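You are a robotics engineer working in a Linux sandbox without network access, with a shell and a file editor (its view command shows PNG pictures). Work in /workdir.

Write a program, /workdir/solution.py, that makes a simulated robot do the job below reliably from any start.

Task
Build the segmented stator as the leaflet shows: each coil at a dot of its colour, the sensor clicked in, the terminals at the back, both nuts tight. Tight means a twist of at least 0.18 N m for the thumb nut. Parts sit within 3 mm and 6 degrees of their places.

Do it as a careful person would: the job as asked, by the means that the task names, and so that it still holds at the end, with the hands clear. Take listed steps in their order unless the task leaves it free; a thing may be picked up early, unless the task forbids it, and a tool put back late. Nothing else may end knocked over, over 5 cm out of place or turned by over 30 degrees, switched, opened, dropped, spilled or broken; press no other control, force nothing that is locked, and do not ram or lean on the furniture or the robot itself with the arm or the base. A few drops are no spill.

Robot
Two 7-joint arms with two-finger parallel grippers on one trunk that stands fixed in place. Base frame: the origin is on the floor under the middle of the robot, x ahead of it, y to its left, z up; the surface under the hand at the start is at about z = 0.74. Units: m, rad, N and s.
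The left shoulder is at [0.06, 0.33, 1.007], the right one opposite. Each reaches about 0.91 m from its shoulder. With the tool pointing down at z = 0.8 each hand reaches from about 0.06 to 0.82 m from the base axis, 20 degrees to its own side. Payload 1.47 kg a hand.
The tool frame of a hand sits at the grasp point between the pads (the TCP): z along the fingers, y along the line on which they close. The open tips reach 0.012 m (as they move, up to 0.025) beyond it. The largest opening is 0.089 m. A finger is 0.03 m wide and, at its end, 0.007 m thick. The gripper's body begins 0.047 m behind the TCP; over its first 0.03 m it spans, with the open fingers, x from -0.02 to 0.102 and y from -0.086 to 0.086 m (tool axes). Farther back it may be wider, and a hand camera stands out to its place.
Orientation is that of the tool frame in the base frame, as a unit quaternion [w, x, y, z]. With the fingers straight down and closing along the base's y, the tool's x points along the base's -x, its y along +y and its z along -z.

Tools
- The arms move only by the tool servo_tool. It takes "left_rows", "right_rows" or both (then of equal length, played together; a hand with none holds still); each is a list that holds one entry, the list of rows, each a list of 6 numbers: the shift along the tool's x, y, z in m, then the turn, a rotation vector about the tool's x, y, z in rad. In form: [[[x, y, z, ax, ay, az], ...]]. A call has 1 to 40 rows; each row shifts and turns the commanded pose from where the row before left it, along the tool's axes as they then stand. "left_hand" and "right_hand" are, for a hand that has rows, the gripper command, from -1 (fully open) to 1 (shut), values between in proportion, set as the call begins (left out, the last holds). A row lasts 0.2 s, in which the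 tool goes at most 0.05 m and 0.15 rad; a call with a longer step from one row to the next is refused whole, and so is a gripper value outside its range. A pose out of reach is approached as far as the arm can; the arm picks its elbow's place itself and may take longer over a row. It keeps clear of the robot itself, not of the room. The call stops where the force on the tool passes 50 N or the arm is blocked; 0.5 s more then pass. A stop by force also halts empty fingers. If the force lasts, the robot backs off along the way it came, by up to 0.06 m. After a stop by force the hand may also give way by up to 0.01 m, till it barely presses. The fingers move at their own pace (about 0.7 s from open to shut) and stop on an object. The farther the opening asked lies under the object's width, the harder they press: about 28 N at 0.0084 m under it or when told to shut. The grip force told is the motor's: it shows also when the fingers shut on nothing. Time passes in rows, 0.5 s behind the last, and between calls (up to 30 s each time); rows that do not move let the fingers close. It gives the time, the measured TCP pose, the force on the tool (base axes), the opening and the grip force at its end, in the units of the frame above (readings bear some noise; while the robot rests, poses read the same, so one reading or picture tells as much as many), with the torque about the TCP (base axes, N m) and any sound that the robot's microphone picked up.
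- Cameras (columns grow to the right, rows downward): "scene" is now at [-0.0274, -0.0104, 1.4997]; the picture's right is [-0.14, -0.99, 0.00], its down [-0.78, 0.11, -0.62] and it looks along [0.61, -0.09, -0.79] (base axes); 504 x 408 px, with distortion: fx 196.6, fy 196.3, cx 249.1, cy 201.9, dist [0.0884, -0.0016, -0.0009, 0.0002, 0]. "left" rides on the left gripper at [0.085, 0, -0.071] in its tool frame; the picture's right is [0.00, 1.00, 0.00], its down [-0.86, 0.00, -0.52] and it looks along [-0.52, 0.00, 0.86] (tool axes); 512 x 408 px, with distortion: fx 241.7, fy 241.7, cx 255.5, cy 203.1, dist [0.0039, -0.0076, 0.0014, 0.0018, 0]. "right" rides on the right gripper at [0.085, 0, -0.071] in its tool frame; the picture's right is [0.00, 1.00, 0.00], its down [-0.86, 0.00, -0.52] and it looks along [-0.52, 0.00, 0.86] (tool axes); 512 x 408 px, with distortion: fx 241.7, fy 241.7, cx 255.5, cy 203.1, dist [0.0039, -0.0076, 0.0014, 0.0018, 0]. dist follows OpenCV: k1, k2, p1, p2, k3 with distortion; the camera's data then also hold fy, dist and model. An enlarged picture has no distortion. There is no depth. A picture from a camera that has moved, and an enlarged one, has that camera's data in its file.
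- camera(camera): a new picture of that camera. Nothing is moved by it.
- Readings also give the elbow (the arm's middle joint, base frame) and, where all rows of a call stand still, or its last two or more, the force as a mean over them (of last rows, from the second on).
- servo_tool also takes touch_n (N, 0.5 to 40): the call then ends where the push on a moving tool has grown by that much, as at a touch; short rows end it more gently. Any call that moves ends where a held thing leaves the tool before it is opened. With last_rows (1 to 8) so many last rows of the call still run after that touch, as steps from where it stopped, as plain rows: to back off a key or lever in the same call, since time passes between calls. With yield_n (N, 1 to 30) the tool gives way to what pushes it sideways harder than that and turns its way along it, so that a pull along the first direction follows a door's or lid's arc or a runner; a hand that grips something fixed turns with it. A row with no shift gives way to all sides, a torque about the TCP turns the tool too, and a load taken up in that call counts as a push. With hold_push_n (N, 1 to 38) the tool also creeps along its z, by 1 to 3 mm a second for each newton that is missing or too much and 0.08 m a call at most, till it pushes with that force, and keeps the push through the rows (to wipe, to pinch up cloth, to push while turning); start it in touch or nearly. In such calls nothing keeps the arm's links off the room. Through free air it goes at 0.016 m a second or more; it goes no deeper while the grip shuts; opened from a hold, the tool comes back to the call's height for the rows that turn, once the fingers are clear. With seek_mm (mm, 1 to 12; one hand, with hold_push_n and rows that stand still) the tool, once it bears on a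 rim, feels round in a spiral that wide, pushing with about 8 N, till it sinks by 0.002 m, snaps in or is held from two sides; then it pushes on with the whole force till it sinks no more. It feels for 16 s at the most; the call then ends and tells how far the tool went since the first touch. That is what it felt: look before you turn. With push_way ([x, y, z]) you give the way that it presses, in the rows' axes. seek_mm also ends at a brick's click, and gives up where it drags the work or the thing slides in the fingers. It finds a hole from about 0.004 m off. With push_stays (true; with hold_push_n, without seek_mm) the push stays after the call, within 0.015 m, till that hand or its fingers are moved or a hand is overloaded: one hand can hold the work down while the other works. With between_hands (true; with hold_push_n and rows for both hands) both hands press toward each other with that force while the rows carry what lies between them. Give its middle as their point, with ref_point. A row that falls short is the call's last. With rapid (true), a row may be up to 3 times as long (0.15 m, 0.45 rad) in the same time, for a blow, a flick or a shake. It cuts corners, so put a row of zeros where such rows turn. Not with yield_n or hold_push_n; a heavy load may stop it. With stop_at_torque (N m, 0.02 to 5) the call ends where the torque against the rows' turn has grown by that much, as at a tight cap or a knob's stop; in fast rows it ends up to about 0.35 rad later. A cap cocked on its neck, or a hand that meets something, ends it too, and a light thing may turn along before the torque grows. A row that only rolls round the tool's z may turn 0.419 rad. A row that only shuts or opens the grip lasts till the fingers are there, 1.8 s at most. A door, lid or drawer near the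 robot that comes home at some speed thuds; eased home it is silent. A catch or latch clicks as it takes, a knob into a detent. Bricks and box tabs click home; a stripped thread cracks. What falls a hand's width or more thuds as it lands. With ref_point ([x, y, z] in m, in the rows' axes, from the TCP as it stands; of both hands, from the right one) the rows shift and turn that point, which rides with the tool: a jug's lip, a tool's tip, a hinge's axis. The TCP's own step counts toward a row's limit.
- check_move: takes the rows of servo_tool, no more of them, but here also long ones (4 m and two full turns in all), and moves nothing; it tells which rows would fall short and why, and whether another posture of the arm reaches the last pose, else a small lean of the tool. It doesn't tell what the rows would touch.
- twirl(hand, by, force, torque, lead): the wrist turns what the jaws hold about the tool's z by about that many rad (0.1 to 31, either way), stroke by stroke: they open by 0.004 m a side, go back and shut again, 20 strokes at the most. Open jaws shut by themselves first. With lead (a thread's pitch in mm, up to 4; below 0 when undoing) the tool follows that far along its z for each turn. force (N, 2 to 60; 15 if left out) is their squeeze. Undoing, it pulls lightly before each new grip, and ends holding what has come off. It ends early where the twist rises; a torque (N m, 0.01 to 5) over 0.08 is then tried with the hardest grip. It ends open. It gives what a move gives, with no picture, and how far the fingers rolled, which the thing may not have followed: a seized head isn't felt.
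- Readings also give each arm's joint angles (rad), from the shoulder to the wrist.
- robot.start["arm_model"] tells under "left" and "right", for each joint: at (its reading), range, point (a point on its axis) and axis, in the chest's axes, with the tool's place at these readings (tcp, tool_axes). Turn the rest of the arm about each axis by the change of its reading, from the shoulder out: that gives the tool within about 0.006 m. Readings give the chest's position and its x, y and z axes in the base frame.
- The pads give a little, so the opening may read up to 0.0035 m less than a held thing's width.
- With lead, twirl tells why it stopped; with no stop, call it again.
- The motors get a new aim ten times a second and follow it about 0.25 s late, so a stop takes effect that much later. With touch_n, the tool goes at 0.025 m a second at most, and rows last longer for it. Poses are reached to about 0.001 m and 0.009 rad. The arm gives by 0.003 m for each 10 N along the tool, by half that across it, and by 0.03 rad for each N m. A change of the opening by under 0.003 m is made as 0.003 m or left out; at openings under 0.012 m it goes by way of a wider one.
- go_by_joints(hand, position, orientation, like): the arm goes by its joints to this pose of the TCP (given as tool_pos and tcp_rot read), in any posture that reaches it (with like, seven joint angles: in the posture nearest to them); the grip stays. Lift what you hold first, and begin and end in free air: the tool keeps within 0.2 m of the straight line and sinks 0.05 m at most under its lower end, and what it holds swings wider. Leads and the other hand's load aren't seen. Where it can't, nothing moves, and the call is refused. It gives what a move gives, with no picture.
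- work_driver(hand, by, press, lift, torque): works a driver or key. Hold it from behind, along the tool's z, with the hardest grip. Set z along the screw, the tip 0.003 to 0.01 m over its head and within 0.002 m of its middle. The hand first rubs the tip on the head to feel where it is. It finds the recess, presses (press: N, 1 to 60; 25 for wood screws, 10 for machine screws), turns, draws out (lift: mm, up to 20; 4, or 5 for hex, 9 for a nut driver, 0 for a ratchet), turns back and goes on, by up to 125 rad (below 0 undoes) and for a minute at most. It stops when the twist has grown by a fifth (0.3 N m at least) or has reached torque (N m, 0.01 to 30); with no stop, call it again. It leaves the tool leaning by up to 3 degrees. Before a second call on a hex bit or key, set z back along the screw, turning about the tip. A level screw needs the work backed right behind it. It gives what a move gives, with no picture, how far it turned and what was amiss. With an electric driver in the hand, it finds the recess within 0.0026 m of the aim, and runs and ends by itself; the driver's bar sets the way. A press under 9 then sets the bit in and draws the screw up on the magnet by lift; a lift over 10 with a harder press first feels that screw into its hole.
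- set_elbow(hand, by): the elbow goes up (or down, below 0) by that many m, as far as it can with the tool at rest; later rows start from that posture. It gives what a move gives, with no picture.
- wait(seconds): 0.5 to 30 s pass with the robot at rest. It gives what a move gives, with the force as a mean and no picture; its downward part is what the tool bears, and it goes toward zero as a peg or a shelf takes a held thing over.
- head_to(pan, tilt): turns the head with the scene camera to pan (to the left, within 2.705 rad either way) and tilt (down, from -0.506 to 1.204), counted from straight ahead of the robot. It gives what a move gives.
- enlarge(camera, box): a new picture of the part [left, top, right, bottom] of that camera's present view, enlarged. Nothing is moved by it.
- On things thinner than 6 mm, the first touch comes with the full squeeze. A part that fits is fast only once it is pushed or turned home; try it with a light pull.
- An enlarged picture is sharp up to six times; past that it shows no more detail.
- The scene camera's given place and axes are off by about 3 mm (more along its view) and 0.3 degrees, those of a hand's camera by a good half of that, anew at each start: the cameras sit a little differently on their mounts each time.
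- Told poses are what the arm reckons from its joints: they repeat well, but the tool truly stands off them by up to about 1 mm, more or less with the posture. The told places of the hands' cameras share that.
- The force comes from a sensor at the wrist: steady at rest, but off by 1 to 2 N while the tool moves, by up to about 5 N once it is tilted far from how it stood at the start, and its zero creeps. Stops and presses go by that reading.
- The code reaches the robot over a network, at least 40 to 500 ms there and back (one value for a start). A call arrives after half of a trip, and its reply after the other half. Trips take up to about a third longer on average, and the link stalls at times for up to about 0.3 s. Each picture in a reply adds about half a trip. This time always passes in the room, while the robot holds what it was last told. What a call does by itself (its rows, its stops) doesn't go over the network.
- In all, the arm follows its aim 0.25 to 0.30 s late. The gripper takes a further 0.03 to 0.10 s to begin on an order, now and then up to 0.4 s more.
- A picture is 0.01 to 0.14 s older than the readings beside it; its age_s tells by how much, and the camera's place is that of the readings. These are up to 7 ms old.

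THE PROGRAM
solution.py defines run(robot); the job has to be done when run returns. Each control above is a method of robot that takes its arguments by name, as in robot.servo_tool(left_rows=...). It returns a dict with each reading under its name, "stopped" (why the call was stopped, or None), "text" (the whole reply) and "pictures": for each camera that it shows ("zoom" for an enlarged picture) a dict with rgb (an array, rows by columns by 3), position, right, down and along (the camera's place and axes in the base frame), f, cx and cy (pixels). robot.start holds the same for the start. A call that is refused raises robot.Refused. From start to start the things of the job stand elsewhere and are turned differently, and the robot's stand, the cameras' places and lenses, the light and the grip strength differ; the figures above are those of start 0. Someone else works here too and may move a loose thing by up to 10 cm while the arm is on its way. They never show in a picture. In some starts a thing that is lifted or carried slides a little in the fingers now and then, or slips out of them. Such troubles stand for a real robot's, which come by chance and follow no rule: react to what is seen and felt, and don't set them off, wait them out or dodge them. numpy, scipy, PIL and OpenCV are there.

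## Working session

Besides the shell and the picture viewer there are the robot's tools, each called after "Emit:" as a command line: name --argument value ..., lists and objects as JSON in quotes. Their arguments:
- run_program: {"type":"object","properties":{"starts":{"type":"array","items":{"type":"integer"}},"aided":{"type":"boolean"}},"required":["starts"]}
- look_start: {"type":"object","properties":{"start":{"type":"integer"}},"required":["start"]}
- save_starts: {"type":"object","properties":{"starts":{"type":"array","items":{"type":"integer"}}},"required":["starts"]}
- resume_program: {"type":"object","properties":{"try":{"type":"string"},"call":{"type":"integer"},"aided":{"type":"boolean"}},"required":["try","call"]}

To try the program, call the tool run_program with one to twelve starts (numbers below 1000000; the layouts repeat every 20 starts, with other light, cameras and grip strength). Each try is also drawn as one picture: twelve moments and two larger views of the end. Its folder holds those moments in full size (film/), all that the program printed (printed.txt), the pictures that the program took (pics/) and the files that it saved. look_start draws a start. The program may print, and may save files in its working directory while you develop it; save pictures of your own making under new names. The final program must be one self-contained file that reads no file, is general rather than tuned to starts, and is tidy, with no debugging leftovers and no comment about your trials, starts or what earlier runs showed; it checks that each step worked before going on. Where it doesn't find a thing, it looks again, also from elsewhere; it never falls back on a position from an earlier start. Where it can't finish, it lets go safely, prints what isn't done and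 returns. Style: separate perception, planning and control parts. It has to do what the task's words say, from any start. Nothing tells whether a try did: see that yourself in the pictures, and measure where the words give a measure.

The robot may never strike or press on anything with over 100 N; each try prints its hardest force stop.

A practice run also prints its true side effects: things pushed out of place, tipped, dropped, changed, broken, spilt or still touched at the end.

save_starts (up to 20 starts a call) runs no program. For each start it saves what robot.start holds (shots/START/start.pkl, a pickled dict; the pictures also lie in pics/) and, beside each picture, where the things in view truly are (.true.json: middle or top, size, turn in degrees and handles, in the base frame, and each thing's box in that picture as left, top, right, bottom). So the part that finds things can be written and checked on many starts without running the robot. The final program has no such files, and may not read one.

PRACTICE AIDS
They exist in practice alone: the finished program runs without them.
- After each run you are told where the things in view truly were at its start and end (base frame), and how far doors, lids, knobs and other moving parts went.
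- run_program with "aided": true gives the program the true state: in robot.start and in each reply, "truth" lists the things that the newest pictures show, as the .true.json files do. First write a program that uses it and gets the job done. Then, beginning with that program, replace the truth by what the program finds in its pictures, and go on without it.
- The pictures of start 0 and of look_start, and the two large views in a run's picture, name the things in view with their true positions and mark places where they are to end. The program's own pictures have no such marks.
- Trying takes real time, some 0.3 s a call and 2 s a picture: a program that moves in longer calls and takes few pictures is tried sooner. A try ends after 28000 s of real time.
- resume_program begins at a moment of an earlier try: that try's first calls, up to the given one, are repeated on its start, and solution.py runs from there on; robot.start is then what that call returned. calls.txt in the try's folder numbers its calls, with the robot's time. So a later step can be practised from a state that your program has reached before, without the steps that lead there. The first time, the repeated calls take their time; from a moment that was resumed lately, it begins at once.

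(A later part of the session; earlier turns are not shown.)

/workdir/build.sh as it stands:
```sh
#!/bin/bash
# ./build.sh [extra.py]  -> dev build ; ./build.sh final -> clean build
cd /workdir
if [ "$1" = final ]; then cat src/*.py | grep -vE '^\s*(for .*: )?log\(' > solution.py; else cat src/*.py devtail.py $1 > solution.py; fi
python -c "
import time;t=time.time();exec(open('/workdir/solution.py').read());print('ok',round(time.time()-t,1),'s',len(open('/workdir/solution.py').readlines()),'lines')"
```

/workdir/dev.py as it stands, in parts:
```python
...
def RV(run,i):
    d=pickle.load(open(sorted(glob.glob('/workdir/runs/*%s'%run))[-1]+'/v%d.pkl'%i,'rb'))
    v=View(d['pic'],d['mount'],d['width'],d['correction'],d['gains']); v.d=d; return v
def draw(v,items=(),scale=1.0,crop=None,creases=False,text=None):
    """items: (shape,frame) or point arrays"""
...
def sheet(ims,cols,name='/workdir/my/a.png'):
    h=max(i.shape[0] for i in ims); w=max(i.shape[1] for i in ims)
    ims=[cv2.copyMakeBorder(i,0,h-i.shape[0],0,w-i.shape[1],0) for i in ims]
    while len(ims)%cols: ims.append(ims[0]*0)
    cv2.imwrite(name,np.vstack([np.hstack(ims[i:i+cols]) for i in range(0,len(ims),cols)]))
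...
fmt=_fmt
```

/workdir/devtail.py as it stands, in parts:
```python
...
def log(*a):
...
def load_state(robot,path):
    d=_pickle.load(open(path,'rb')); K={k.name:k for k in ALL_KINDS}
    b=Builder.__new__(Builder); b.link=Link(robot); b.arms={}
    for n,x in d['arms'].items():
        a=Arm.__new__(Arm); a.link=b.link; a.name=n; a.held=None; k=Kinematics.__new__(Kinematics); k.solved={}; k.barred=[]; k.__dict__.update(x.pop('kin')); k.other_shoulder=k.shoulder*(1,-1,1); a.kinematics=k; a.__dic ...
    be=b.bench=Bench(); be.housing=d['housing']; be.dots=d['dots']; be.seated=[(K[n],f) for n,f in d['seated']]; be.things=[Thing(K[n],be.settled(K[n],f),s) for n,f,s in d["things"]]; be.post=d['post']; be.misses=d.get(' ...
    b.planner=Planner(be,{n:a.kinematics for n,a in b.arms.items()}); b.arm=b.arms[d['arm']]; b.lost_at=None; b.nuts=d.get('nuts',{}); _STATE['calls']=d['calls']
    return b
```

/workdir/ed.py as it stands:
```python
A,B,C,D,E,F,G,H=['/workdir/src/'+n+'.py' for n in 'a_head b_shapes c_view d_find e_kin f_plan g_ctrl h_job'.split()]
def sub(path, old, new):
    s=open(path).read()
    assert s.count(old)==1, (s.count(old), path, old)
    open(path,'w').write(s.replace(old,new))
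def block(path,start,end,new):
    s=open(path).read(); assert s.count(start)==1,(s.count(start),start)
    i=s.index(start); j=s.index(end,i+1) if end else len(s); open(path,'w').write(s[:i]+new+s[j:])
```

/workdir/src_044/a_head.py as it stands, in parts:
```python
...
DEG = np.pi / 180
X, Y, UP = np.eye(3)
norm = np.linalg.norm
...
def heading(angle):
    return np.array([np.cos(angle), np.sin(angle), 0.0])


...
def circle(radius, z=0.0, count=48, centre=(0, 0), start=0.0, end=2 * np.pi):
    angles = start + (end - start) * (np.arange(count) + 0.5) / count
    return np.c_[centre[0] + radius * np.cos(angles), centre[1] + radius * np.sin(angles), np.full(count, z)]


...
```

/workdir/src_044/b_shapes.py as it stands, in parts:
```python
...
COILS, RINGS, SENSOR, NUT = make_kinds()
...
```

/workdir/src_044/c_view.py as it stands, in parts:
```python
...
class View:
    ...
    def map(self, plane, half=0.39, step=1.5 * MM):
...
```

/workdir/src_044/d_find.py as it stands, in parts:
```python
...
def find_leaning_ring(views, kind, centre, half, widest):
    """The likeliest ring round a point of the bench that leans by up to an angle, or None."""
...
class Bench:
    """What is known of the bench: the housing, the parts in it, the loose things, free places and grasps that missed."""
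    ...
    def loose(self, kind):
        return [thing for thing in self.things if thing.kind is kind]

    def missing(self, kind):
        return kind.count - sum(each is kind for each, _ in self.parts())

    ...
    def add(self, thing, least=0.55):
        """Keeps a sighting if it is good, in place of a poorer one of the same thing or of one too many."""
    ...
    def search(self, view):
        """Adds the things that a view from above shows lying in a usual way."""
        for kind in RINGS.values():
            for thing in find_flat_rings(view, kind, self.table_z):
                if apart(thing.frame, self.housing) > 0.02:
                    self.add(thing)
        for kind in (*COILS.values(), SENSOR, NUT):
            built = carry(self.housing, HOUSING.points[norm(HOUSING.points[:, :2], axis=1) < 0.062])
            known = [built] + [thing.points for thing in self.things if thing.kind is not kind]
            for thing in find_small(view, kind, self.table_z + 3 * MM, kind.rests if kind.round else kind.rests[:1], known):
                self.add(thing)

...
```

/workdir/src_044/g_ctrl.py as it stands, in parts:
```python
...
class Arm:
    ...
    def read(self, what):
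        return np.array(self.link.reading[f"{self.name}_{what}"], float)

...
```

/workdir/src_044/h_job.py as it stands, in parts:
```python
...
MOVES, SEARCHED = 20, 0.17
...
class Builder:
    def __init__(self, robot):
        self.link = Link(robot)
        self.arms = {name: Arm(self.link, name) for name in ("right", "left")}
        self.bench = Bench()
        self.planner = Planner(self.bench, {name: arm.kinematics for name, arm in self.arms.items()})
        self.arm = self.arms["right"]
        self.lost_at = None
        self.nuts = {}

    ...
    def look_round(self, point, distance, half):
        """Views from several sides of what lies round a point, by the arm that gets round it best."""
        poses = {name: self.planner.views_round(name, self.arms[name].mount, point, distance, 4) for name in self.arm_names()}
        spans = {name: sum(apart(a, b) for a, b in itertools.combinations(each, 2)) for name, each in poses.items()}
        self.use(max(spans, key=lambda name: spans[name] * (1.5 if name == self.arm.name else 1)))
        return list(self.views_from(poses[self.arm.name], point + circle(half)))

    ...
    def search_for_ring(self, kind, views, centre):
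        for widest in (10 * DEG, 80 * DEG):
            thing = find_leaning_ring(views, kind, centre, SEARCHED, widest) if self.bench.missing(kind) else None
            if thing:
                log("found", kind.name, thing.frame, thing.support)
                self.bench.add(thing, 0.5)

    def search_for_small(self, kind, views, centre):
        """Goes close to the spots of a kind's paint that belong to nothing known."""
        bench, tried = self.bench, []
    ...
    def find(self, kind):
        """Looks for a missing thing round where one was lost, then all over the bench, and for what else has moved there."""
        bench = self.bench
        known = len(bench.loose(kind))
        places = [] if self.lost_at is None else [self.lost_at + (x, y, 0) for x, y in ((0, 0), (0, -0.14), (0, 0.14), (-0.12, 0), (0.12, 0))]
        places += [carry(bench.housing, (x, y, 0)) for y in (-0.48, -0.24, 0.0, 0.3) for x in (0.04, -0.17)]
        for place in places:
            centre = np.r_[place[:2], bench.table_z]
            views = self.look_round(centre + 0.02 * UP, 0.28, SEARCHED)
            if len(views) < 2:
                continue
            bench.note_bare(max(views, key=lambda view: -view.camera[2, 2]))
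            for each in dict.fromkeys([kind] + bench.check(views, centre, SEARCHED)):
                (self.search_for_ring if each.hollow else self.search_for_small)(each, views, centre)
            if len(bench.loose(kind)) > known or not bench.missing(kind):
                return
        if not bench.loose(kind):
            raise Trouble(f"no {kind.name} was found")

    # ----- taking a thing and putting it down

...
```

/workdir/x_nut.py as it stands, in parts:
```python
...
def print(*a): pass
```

View /workdir/my/a.png

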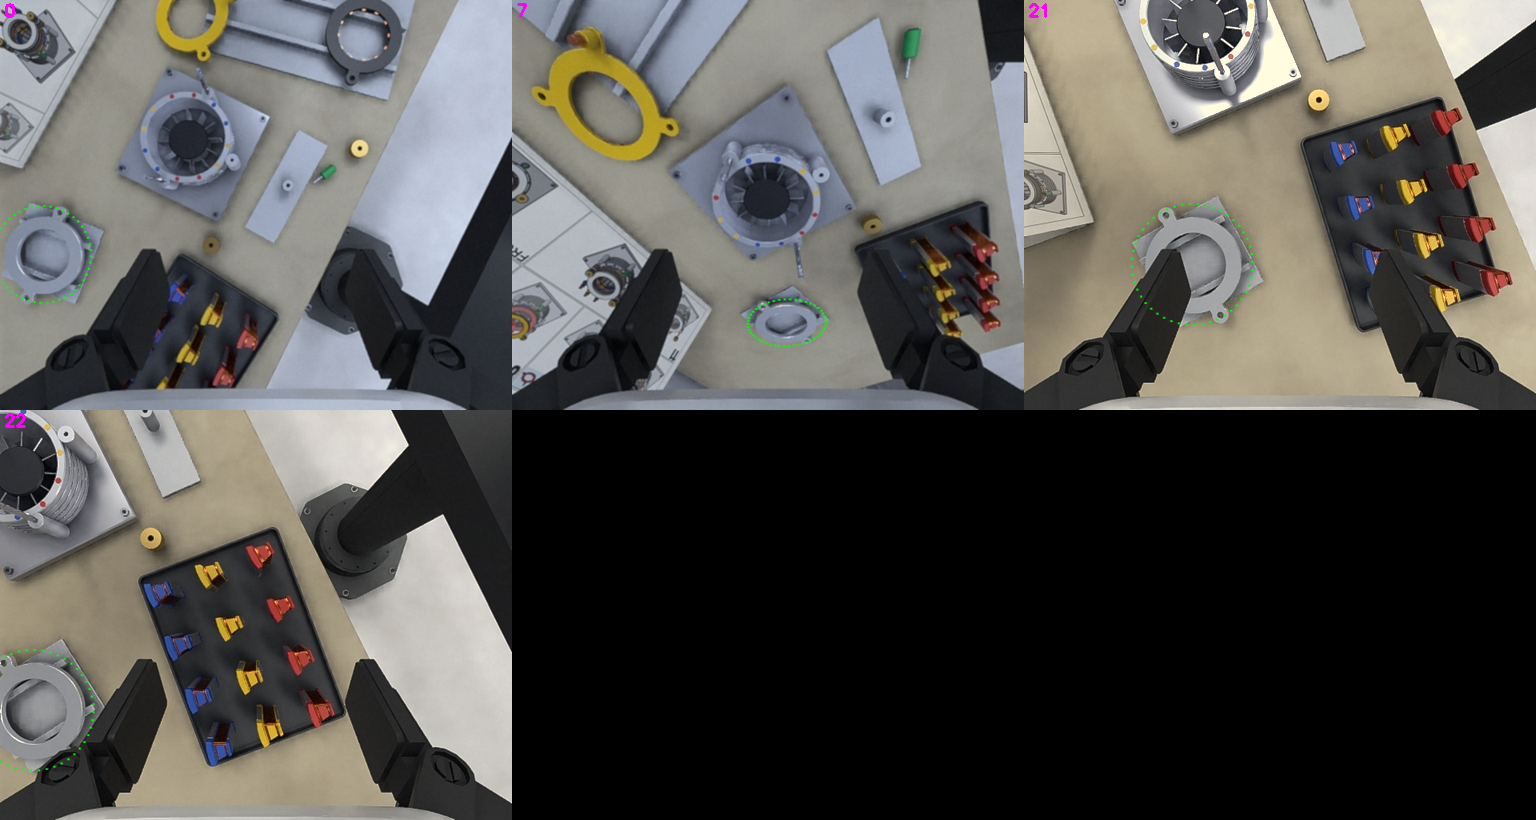

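```bash
cd /workdir; grep -h "found .* ring" runs/0[34]*/log.txt | awk '{print $NF}' | sort -n | awk '{printf "%.2f ",$1}'; echo; grep "found .* ring" runs/0[34]*/log.txt | awk '$NF>0.33 && $NF<0.62' | cut -c6-150; grep -n "thumb nut\|post" runs/045_start633/log.txt | cut -c1-150; cat > t46.py <<'E'
from dev import *
ims=[]
for i in (82,83,84,85,86,87,88,89,90,91,127,128):
    v=RV('045_start633',i)
    ims.append(draw(v,[np.array([[0.272,-0.0449,0.7524]])+circle(0.02)],0.75,text='%d'%i))
sheet(ims,4)
E
python t46.py
```

```text
0.15 0.15 0.16 0.16 0.16 0.16 0.17 0.17 0.19 0.22 0.22 0.23 0.23 0.24 0.24 0.26 0.26 0.26 0.27 0.27 0.28 0.29 0.29 0.29 0.29 0.29 0.30 0.33 0.48 0.49 0.77 0.79 0.79 0.81 0.83 0.84 0.84 0.85 0.85 0.86 0.86 0.87 0.87 0.87 0.87 0.87 0.88 0.88 0.88 0.88 0.89 0.90 0.90 0.90 0.91 0.91 0.91 0.91 0.92 0.93 0.93 0.94 0.94 0.94 0.95 0.95 0.95 0.95 
045_start630/log.txt:[1007 c571 v109] found grey ring <[766.5, 80.8, 756.0] y-175.5 t4.9> 0.49
045_start630/log.txt:[1007 c571 v109] found grey ring <[765.0, 80.9, 754.7] y6.5 t9.7> 0.48
11:[150 c81 v22] thumb nut <[292.4, -47.0, 752.9] y119.3 t0.7> 1.00
19:[150 c81 v22] thumb nut <[766.3, 2.4, 755.5] y-110.4 t90.1> 0.7907
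121:[618 c340 v60] post None
169:[843 c468 v83] seen thumb nut <[290.2, -41.3, 750.0] y124.7 t90.1> 0.14 [-2.15, 5.68, -2.86]
170:[843 c468 v83] TROUBLE the thumb nut is no longer where it was seen
171:[883 c493 v91] found thumb nut <[243.5, -175.1, 751.1] y-116.2 t0.2> 0.7767 [0.2444, -0.175, 0.75]
172:[891 c497 v93] seen thumb nut <[243.1, -174.9, 749.9] y-114.0 t0.7> 0.98 [-0.37, 0.13, -1.24]
173:[891 c497 v93] post None
174:[901 c501 v93] grip thumb nut right 0.00 0.00 left 0.03 [-0.5, -0.2, 0.3] [0.69, -0.33, 0.01, 3.06, 0.03, 0.41, 0.22]
183:[1039 c513 v96] TROUBLE no hand has room to take the thumb nut
184:[1208 c610 v128] found thumb nut <[272.0, -44.9, 752.4] y-5.8 t43.6> 0.94 [0.274, -0.0442, 0.75]
185:[1221 c616 v130] seen thumb nut <[272.6, -44.6, 751.2] y-5.1 t43.7> 1.00 [0.6, 0.22, -1.21]
186:[1221 c616 v130] post None
187:[1231 c619 v130] grip thumb nut right 1.00 1.00 left 0.08 [-0.8, 0.9, -2.3] [0.7, 0.13, 0.6, 2.7, -1.43, 0.83, -0.48]
```

View /workdir/my/a.png

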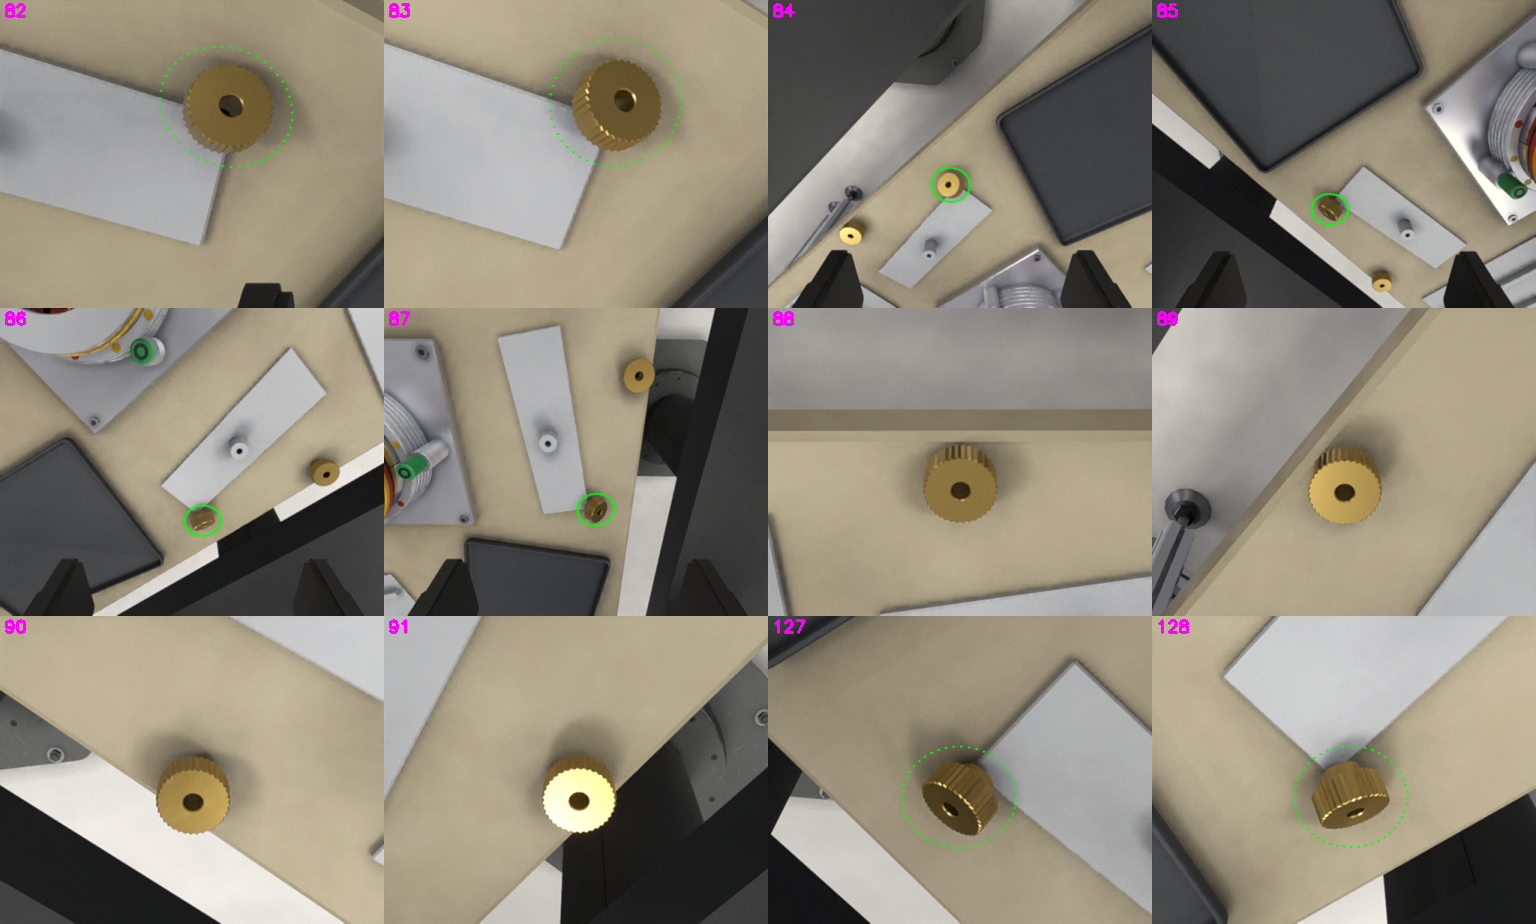

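```bash
cd /workdir; grep -h "\] thumb nut <" runs/03[6-9]*/log.txt runs/04*/log.txt | awk '{t=$(NF-1); sub(/t/,"",t); sub(/>/,"",t); if (t+0>8) print $0; else n++} END{print n, "upright"}' | cut -c1-110; grep -n "def make_kinds" -A22 src/b_shapes.py
```

```text
[125 c57 v22] thumb nut <[463.6, -187.8, 754.5] y108.1 t42.7> 1.00
[125 c57 v22] thumb nut <[519.4, 41.5, 753.6] y-56.8 t41.8> 0.92
[108 c57 v22] thumb nut <[422.1, -184.1, 754.0] y-165.5 t43.1> 0.93
[101 c57 v22] thumb nut <[367.8, -175.8, 755.5] y136.0 t42.6> 0.8440
[114 c57 v22] thumb nut <[423.1, -186.5, 754.8] y-161.3 t43.0> 0.99
[107 c57 v22] thumb nut <[330.2, -179.4, 755.2] y121.6 t42.2> 1.00
[120 c57 v22] thumb nut <[423.6, -186.4, 754.0] y-157.4 t43.6> 0.99
[129 c57 v22] thumb nut <[464.1, -188.0, 754.1] y119.3 t43.2> 1.00
[129 c57 v22] thumb nut <[519.5, 41.1, 753.9] y-58.2 t41.8> 0.95
[111 c57 v22] thumb nut <[330.1, -179.6, 754.7] y131.5 t42.4> 0.95
[102 c57 v22] thumb nut <[464.8, 88.4, 754.2] y161.0 t43.7> 1.00
[107 c57 v22] thumb nut <[424.6, -184.1, 755.0] y-160.6 t43.1> 0.97
[166 c81 v22] thumb nut <[227.3, -219.7, 754.6] y73.6 t42.4> 0.93
[137 c75 v22] thumb nut <[374.6, -297.2, 755.7] y136.5 t43.1> 0.96
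[157 c81 v22] thumb nut <[463.0, -188.6, 754.5] y121.9 t43.5> 1.00
[157 c81 v22] thumb nut <[518.4, 36.8, 756.7] y60.5 t74.9> 0.8696
[127 c81 v22] thumb nut <[464.6, 88.8, 754.6] y166.2 t43.5> 1.00
[159 c81 v22] thumb nut <[227.6, -219.8, 755.1] y18.8 t42.7> 0.8849
[164 c81 v22] thumb nut <[824.3, -197.7, 756.6] y-71.7 t89.5> 0.8816
[124 c81 v22] thumb nut <[464.8, 89.9, 755.0] y173.1 t43.5> 0.99
[131 c80 v22] thumb nut <[423.9, -183.9, 754.3] y-161.0 t43.2> 0.96
[136 c75 v22] thumb nut <[373.0, -295.2, 753.4] y28.5 t179.4> 0.93
[150 c81 v22] thumb nut <[766.3, 2.4, 755.5] y-110.4 t90.1> 0.7907
[131 c81 v22] thumb nut <[463.7, -187.3, 754.1] y120.9 t43.3> 1.00
[131 c81 v22] thumb nut <[518.6, 37.7, 756.1] y60.3 t74.7> 0.8696
101 upright
364:def make_kinds():
365-    on_side = [spin(x=side * np.pi / 2) @ spin(z=side * 16.3 * DEG) for side in (1, -1)] + [spin(y=np.pi / 2)]
366-    coil, grasps = coil_shape(), coil_grasps()
367-    coils = {colour: Kind(f"{colour} coil", colour, coil, grasps, [np.eye(4)] + on_side, 4, (MM, 0, 23 * MM))
368-             for colour in ("red", "yellow", "blue")}
369-    rings = {colour: Kind(f"{colour} ring", colour, ring_shape(colour), ring_grasps(colour),
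370-                          [np.eye(4), DOWN][:1 + (colour in TERMINALS)], hollow=True) for colour in RING_THICKNESS}
371-    sensor = Kind("sensor", "green", sensor_shape(), sensor_grasps(), [spin(y=-np.pi / 2), np.eye(4)], round=True)
372-    nut = Kind("thumb nut", "brass", nut_shape(), nut_grasps(), [spin(y=-a * DEG) for a in (0, 43, 65, 75, 90, 180)], 2, round=True)
373-    return coils, rings, sensor, nut
374-
375-
376-COILS, RINGS, SENSOR, NUT = make_kinds()
377-HOUSING, PIN = housing_shape(), Shape().solid(PIN_CORNERS, MM)
378-HOOP, EARS = hoop_shape(), with_ears(Shape(), (-5 * MM, -0.6 * MM))
379-POST = Shape().solid(lathe((POST_RADIUS, -POST_HEIGHT), (POST_RADIUS, 0), count=16), 2 * MM)
```

```bash
cd /workdir; python - <<'E'
from ed import *
sub(D,'''kind.rests if kind.round else kind.rests[:1], known):''','''kind.rests[:2 if kind.round else 1], known):''')
sub(H,'''        for widest in (10 * DEG, 80 * DEG):
            thing = find_leaning_ring(views, kind, centre, SEARCHED, widest) if self.bench.missing(kind) else None
            if thing:
                log("found", kind.name, thing.frame, thing.support)
                self.bench.add(thing, 0.5)
''','''        for widest in (10 * DEG, 80 * DEG):
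            thing = find_leaning_ring(views, kind, centre, SEARCHED, widest)
            if thing:
                log("found", kind.name, thing.frame, thing.support)
                self.bench.add(thing, 0.44)
                if thing.support > 0.6:
                    return
''')
sub(H,'''        """Looks for a missing thing round where one was lost, then all over the bench, and for what else has moved there."""
''','''        """Looks for a missing thing round where one was lost, then all over the bench, and for what else has moved there.

        After a search in vain, the next one looks from places a little aside.
        """
''')
sub(H,'''            centre = np.r_[place[:2], bench.table_z]
            views = self.look_round(centre + 0.02 * UP, 0.28, SEARCHED)''','''            centre = np.r_[place[:2], bench.table_z] + self.search_aside
            views = self.look_round(centre + 0.02 * UP, 0.28, SEARCHED)''')
sub(H,'''            if len(bench.loose(kind)) > known or not bench.missing(kind):
                return
        if not bench.loose(kind):
''','''            if len(bench.loose(kind)) > known or not bench.missing(kind):
                self.search_aside = np.zeros(3)
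                return
        self.search_aside = 0.08 * heading(np.arctan2(*self.search_aside[1::-1]) + 120 * DEG)
        if not bench.loose(kind):
''')
sub(H,'''        self.lost_at = None
        self.nuts = {}''','''        self.lost_at, self.search_aside = None, np.zeros(3)
        self.nuts = {}''')
E
sed -i 's/b.lost_at=None;/b.lost_at=None; b.search_aside=np.zeros(3);/' devtail.py
cat > t47.py <<'E'
from dev import *
from multiprocessing import Pool
def one(d):
    run=d.split('/')[-1]; L=open(d+'/log.txt').read().splitlines()
    cal=[int(l.split(' v')[1].split(']')[0]) for l in L if '] cal ' in l]
    st=pickle.load(open(sorted(glob.glob(d+'/state_red_coil*'),key=lambda f:pickle.load(open(f,'rb'))['calls'])[0],'rb'))
    b=Bench(); b.housing=st['housing']
    for i in list(range(cal[0]+1,cal[0]+7))+[cal[-1]+1,cal[-1]+2]:
        b.search(RV(run,i))
    old=[(f,s) for n,f,s in st['things'] if n=='thumb nut']
    return run,len(b.things),len(st['things']),[(fmt(t.frame),round(float(t.support),2)) for t in b.loose(NUT) if not any(norm((t.frame-f)[:3,3])<0.003 for f,s in old)],len(b.loose(NUT)),len(old)
with Pool(4) as p:
    for r in p.map(one,sorted(glob.glob('runs/04[45]_*'))): print(*r)
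E
time python t47.py
```

```text
044_start620 20 20 [] 2 2
044_start621 20 20 [] 2 2
044_start622 20 20 [] 2 2
044_start623 20 20 [('<[329.1, -178.9, 752.9] y76.8 t0.2>', 0.84)] 2 2
044_start624 20 20 [] 2 2
044_start625 20 20 [] 2 2
044_start626 20 20 [] 2 2
044_start627 20 20 [] 2 2
044_start628 20 20 [] 2 2
044_start629 20 20 [] 2 2
045_start630 19 19 [] 2 2
045_start631 20 20 [] 2 2
045_start632 20 20 [] 2 2
045_start633 20 20 [('<[243.5, -175.5, 753.1] y-141.2 t0.6>', 0.72)] 2 2
045_start634 20 20 [] 2 2
045_start635 20 20 [('<[317.3, -63.4, 752.5] y90.9 t0.9>', 1.0)] 2 2
045_start636 20 20 [] 2 2
045_start637 20 20 [('<[518.8, 40.5, 754.7] y-89.6 t42.3>', 0.85)] 2 2
045_start638 20 20 [] 2 2
045_start639 20 20 [] 2 2
real	4m11.478s
user	8m4.375s
sys	0m6.308s
```

```bash
cd /workdir; cp -r src src_045; ./build.sh
```

```text
ok 1.1 s 2552 lines
```

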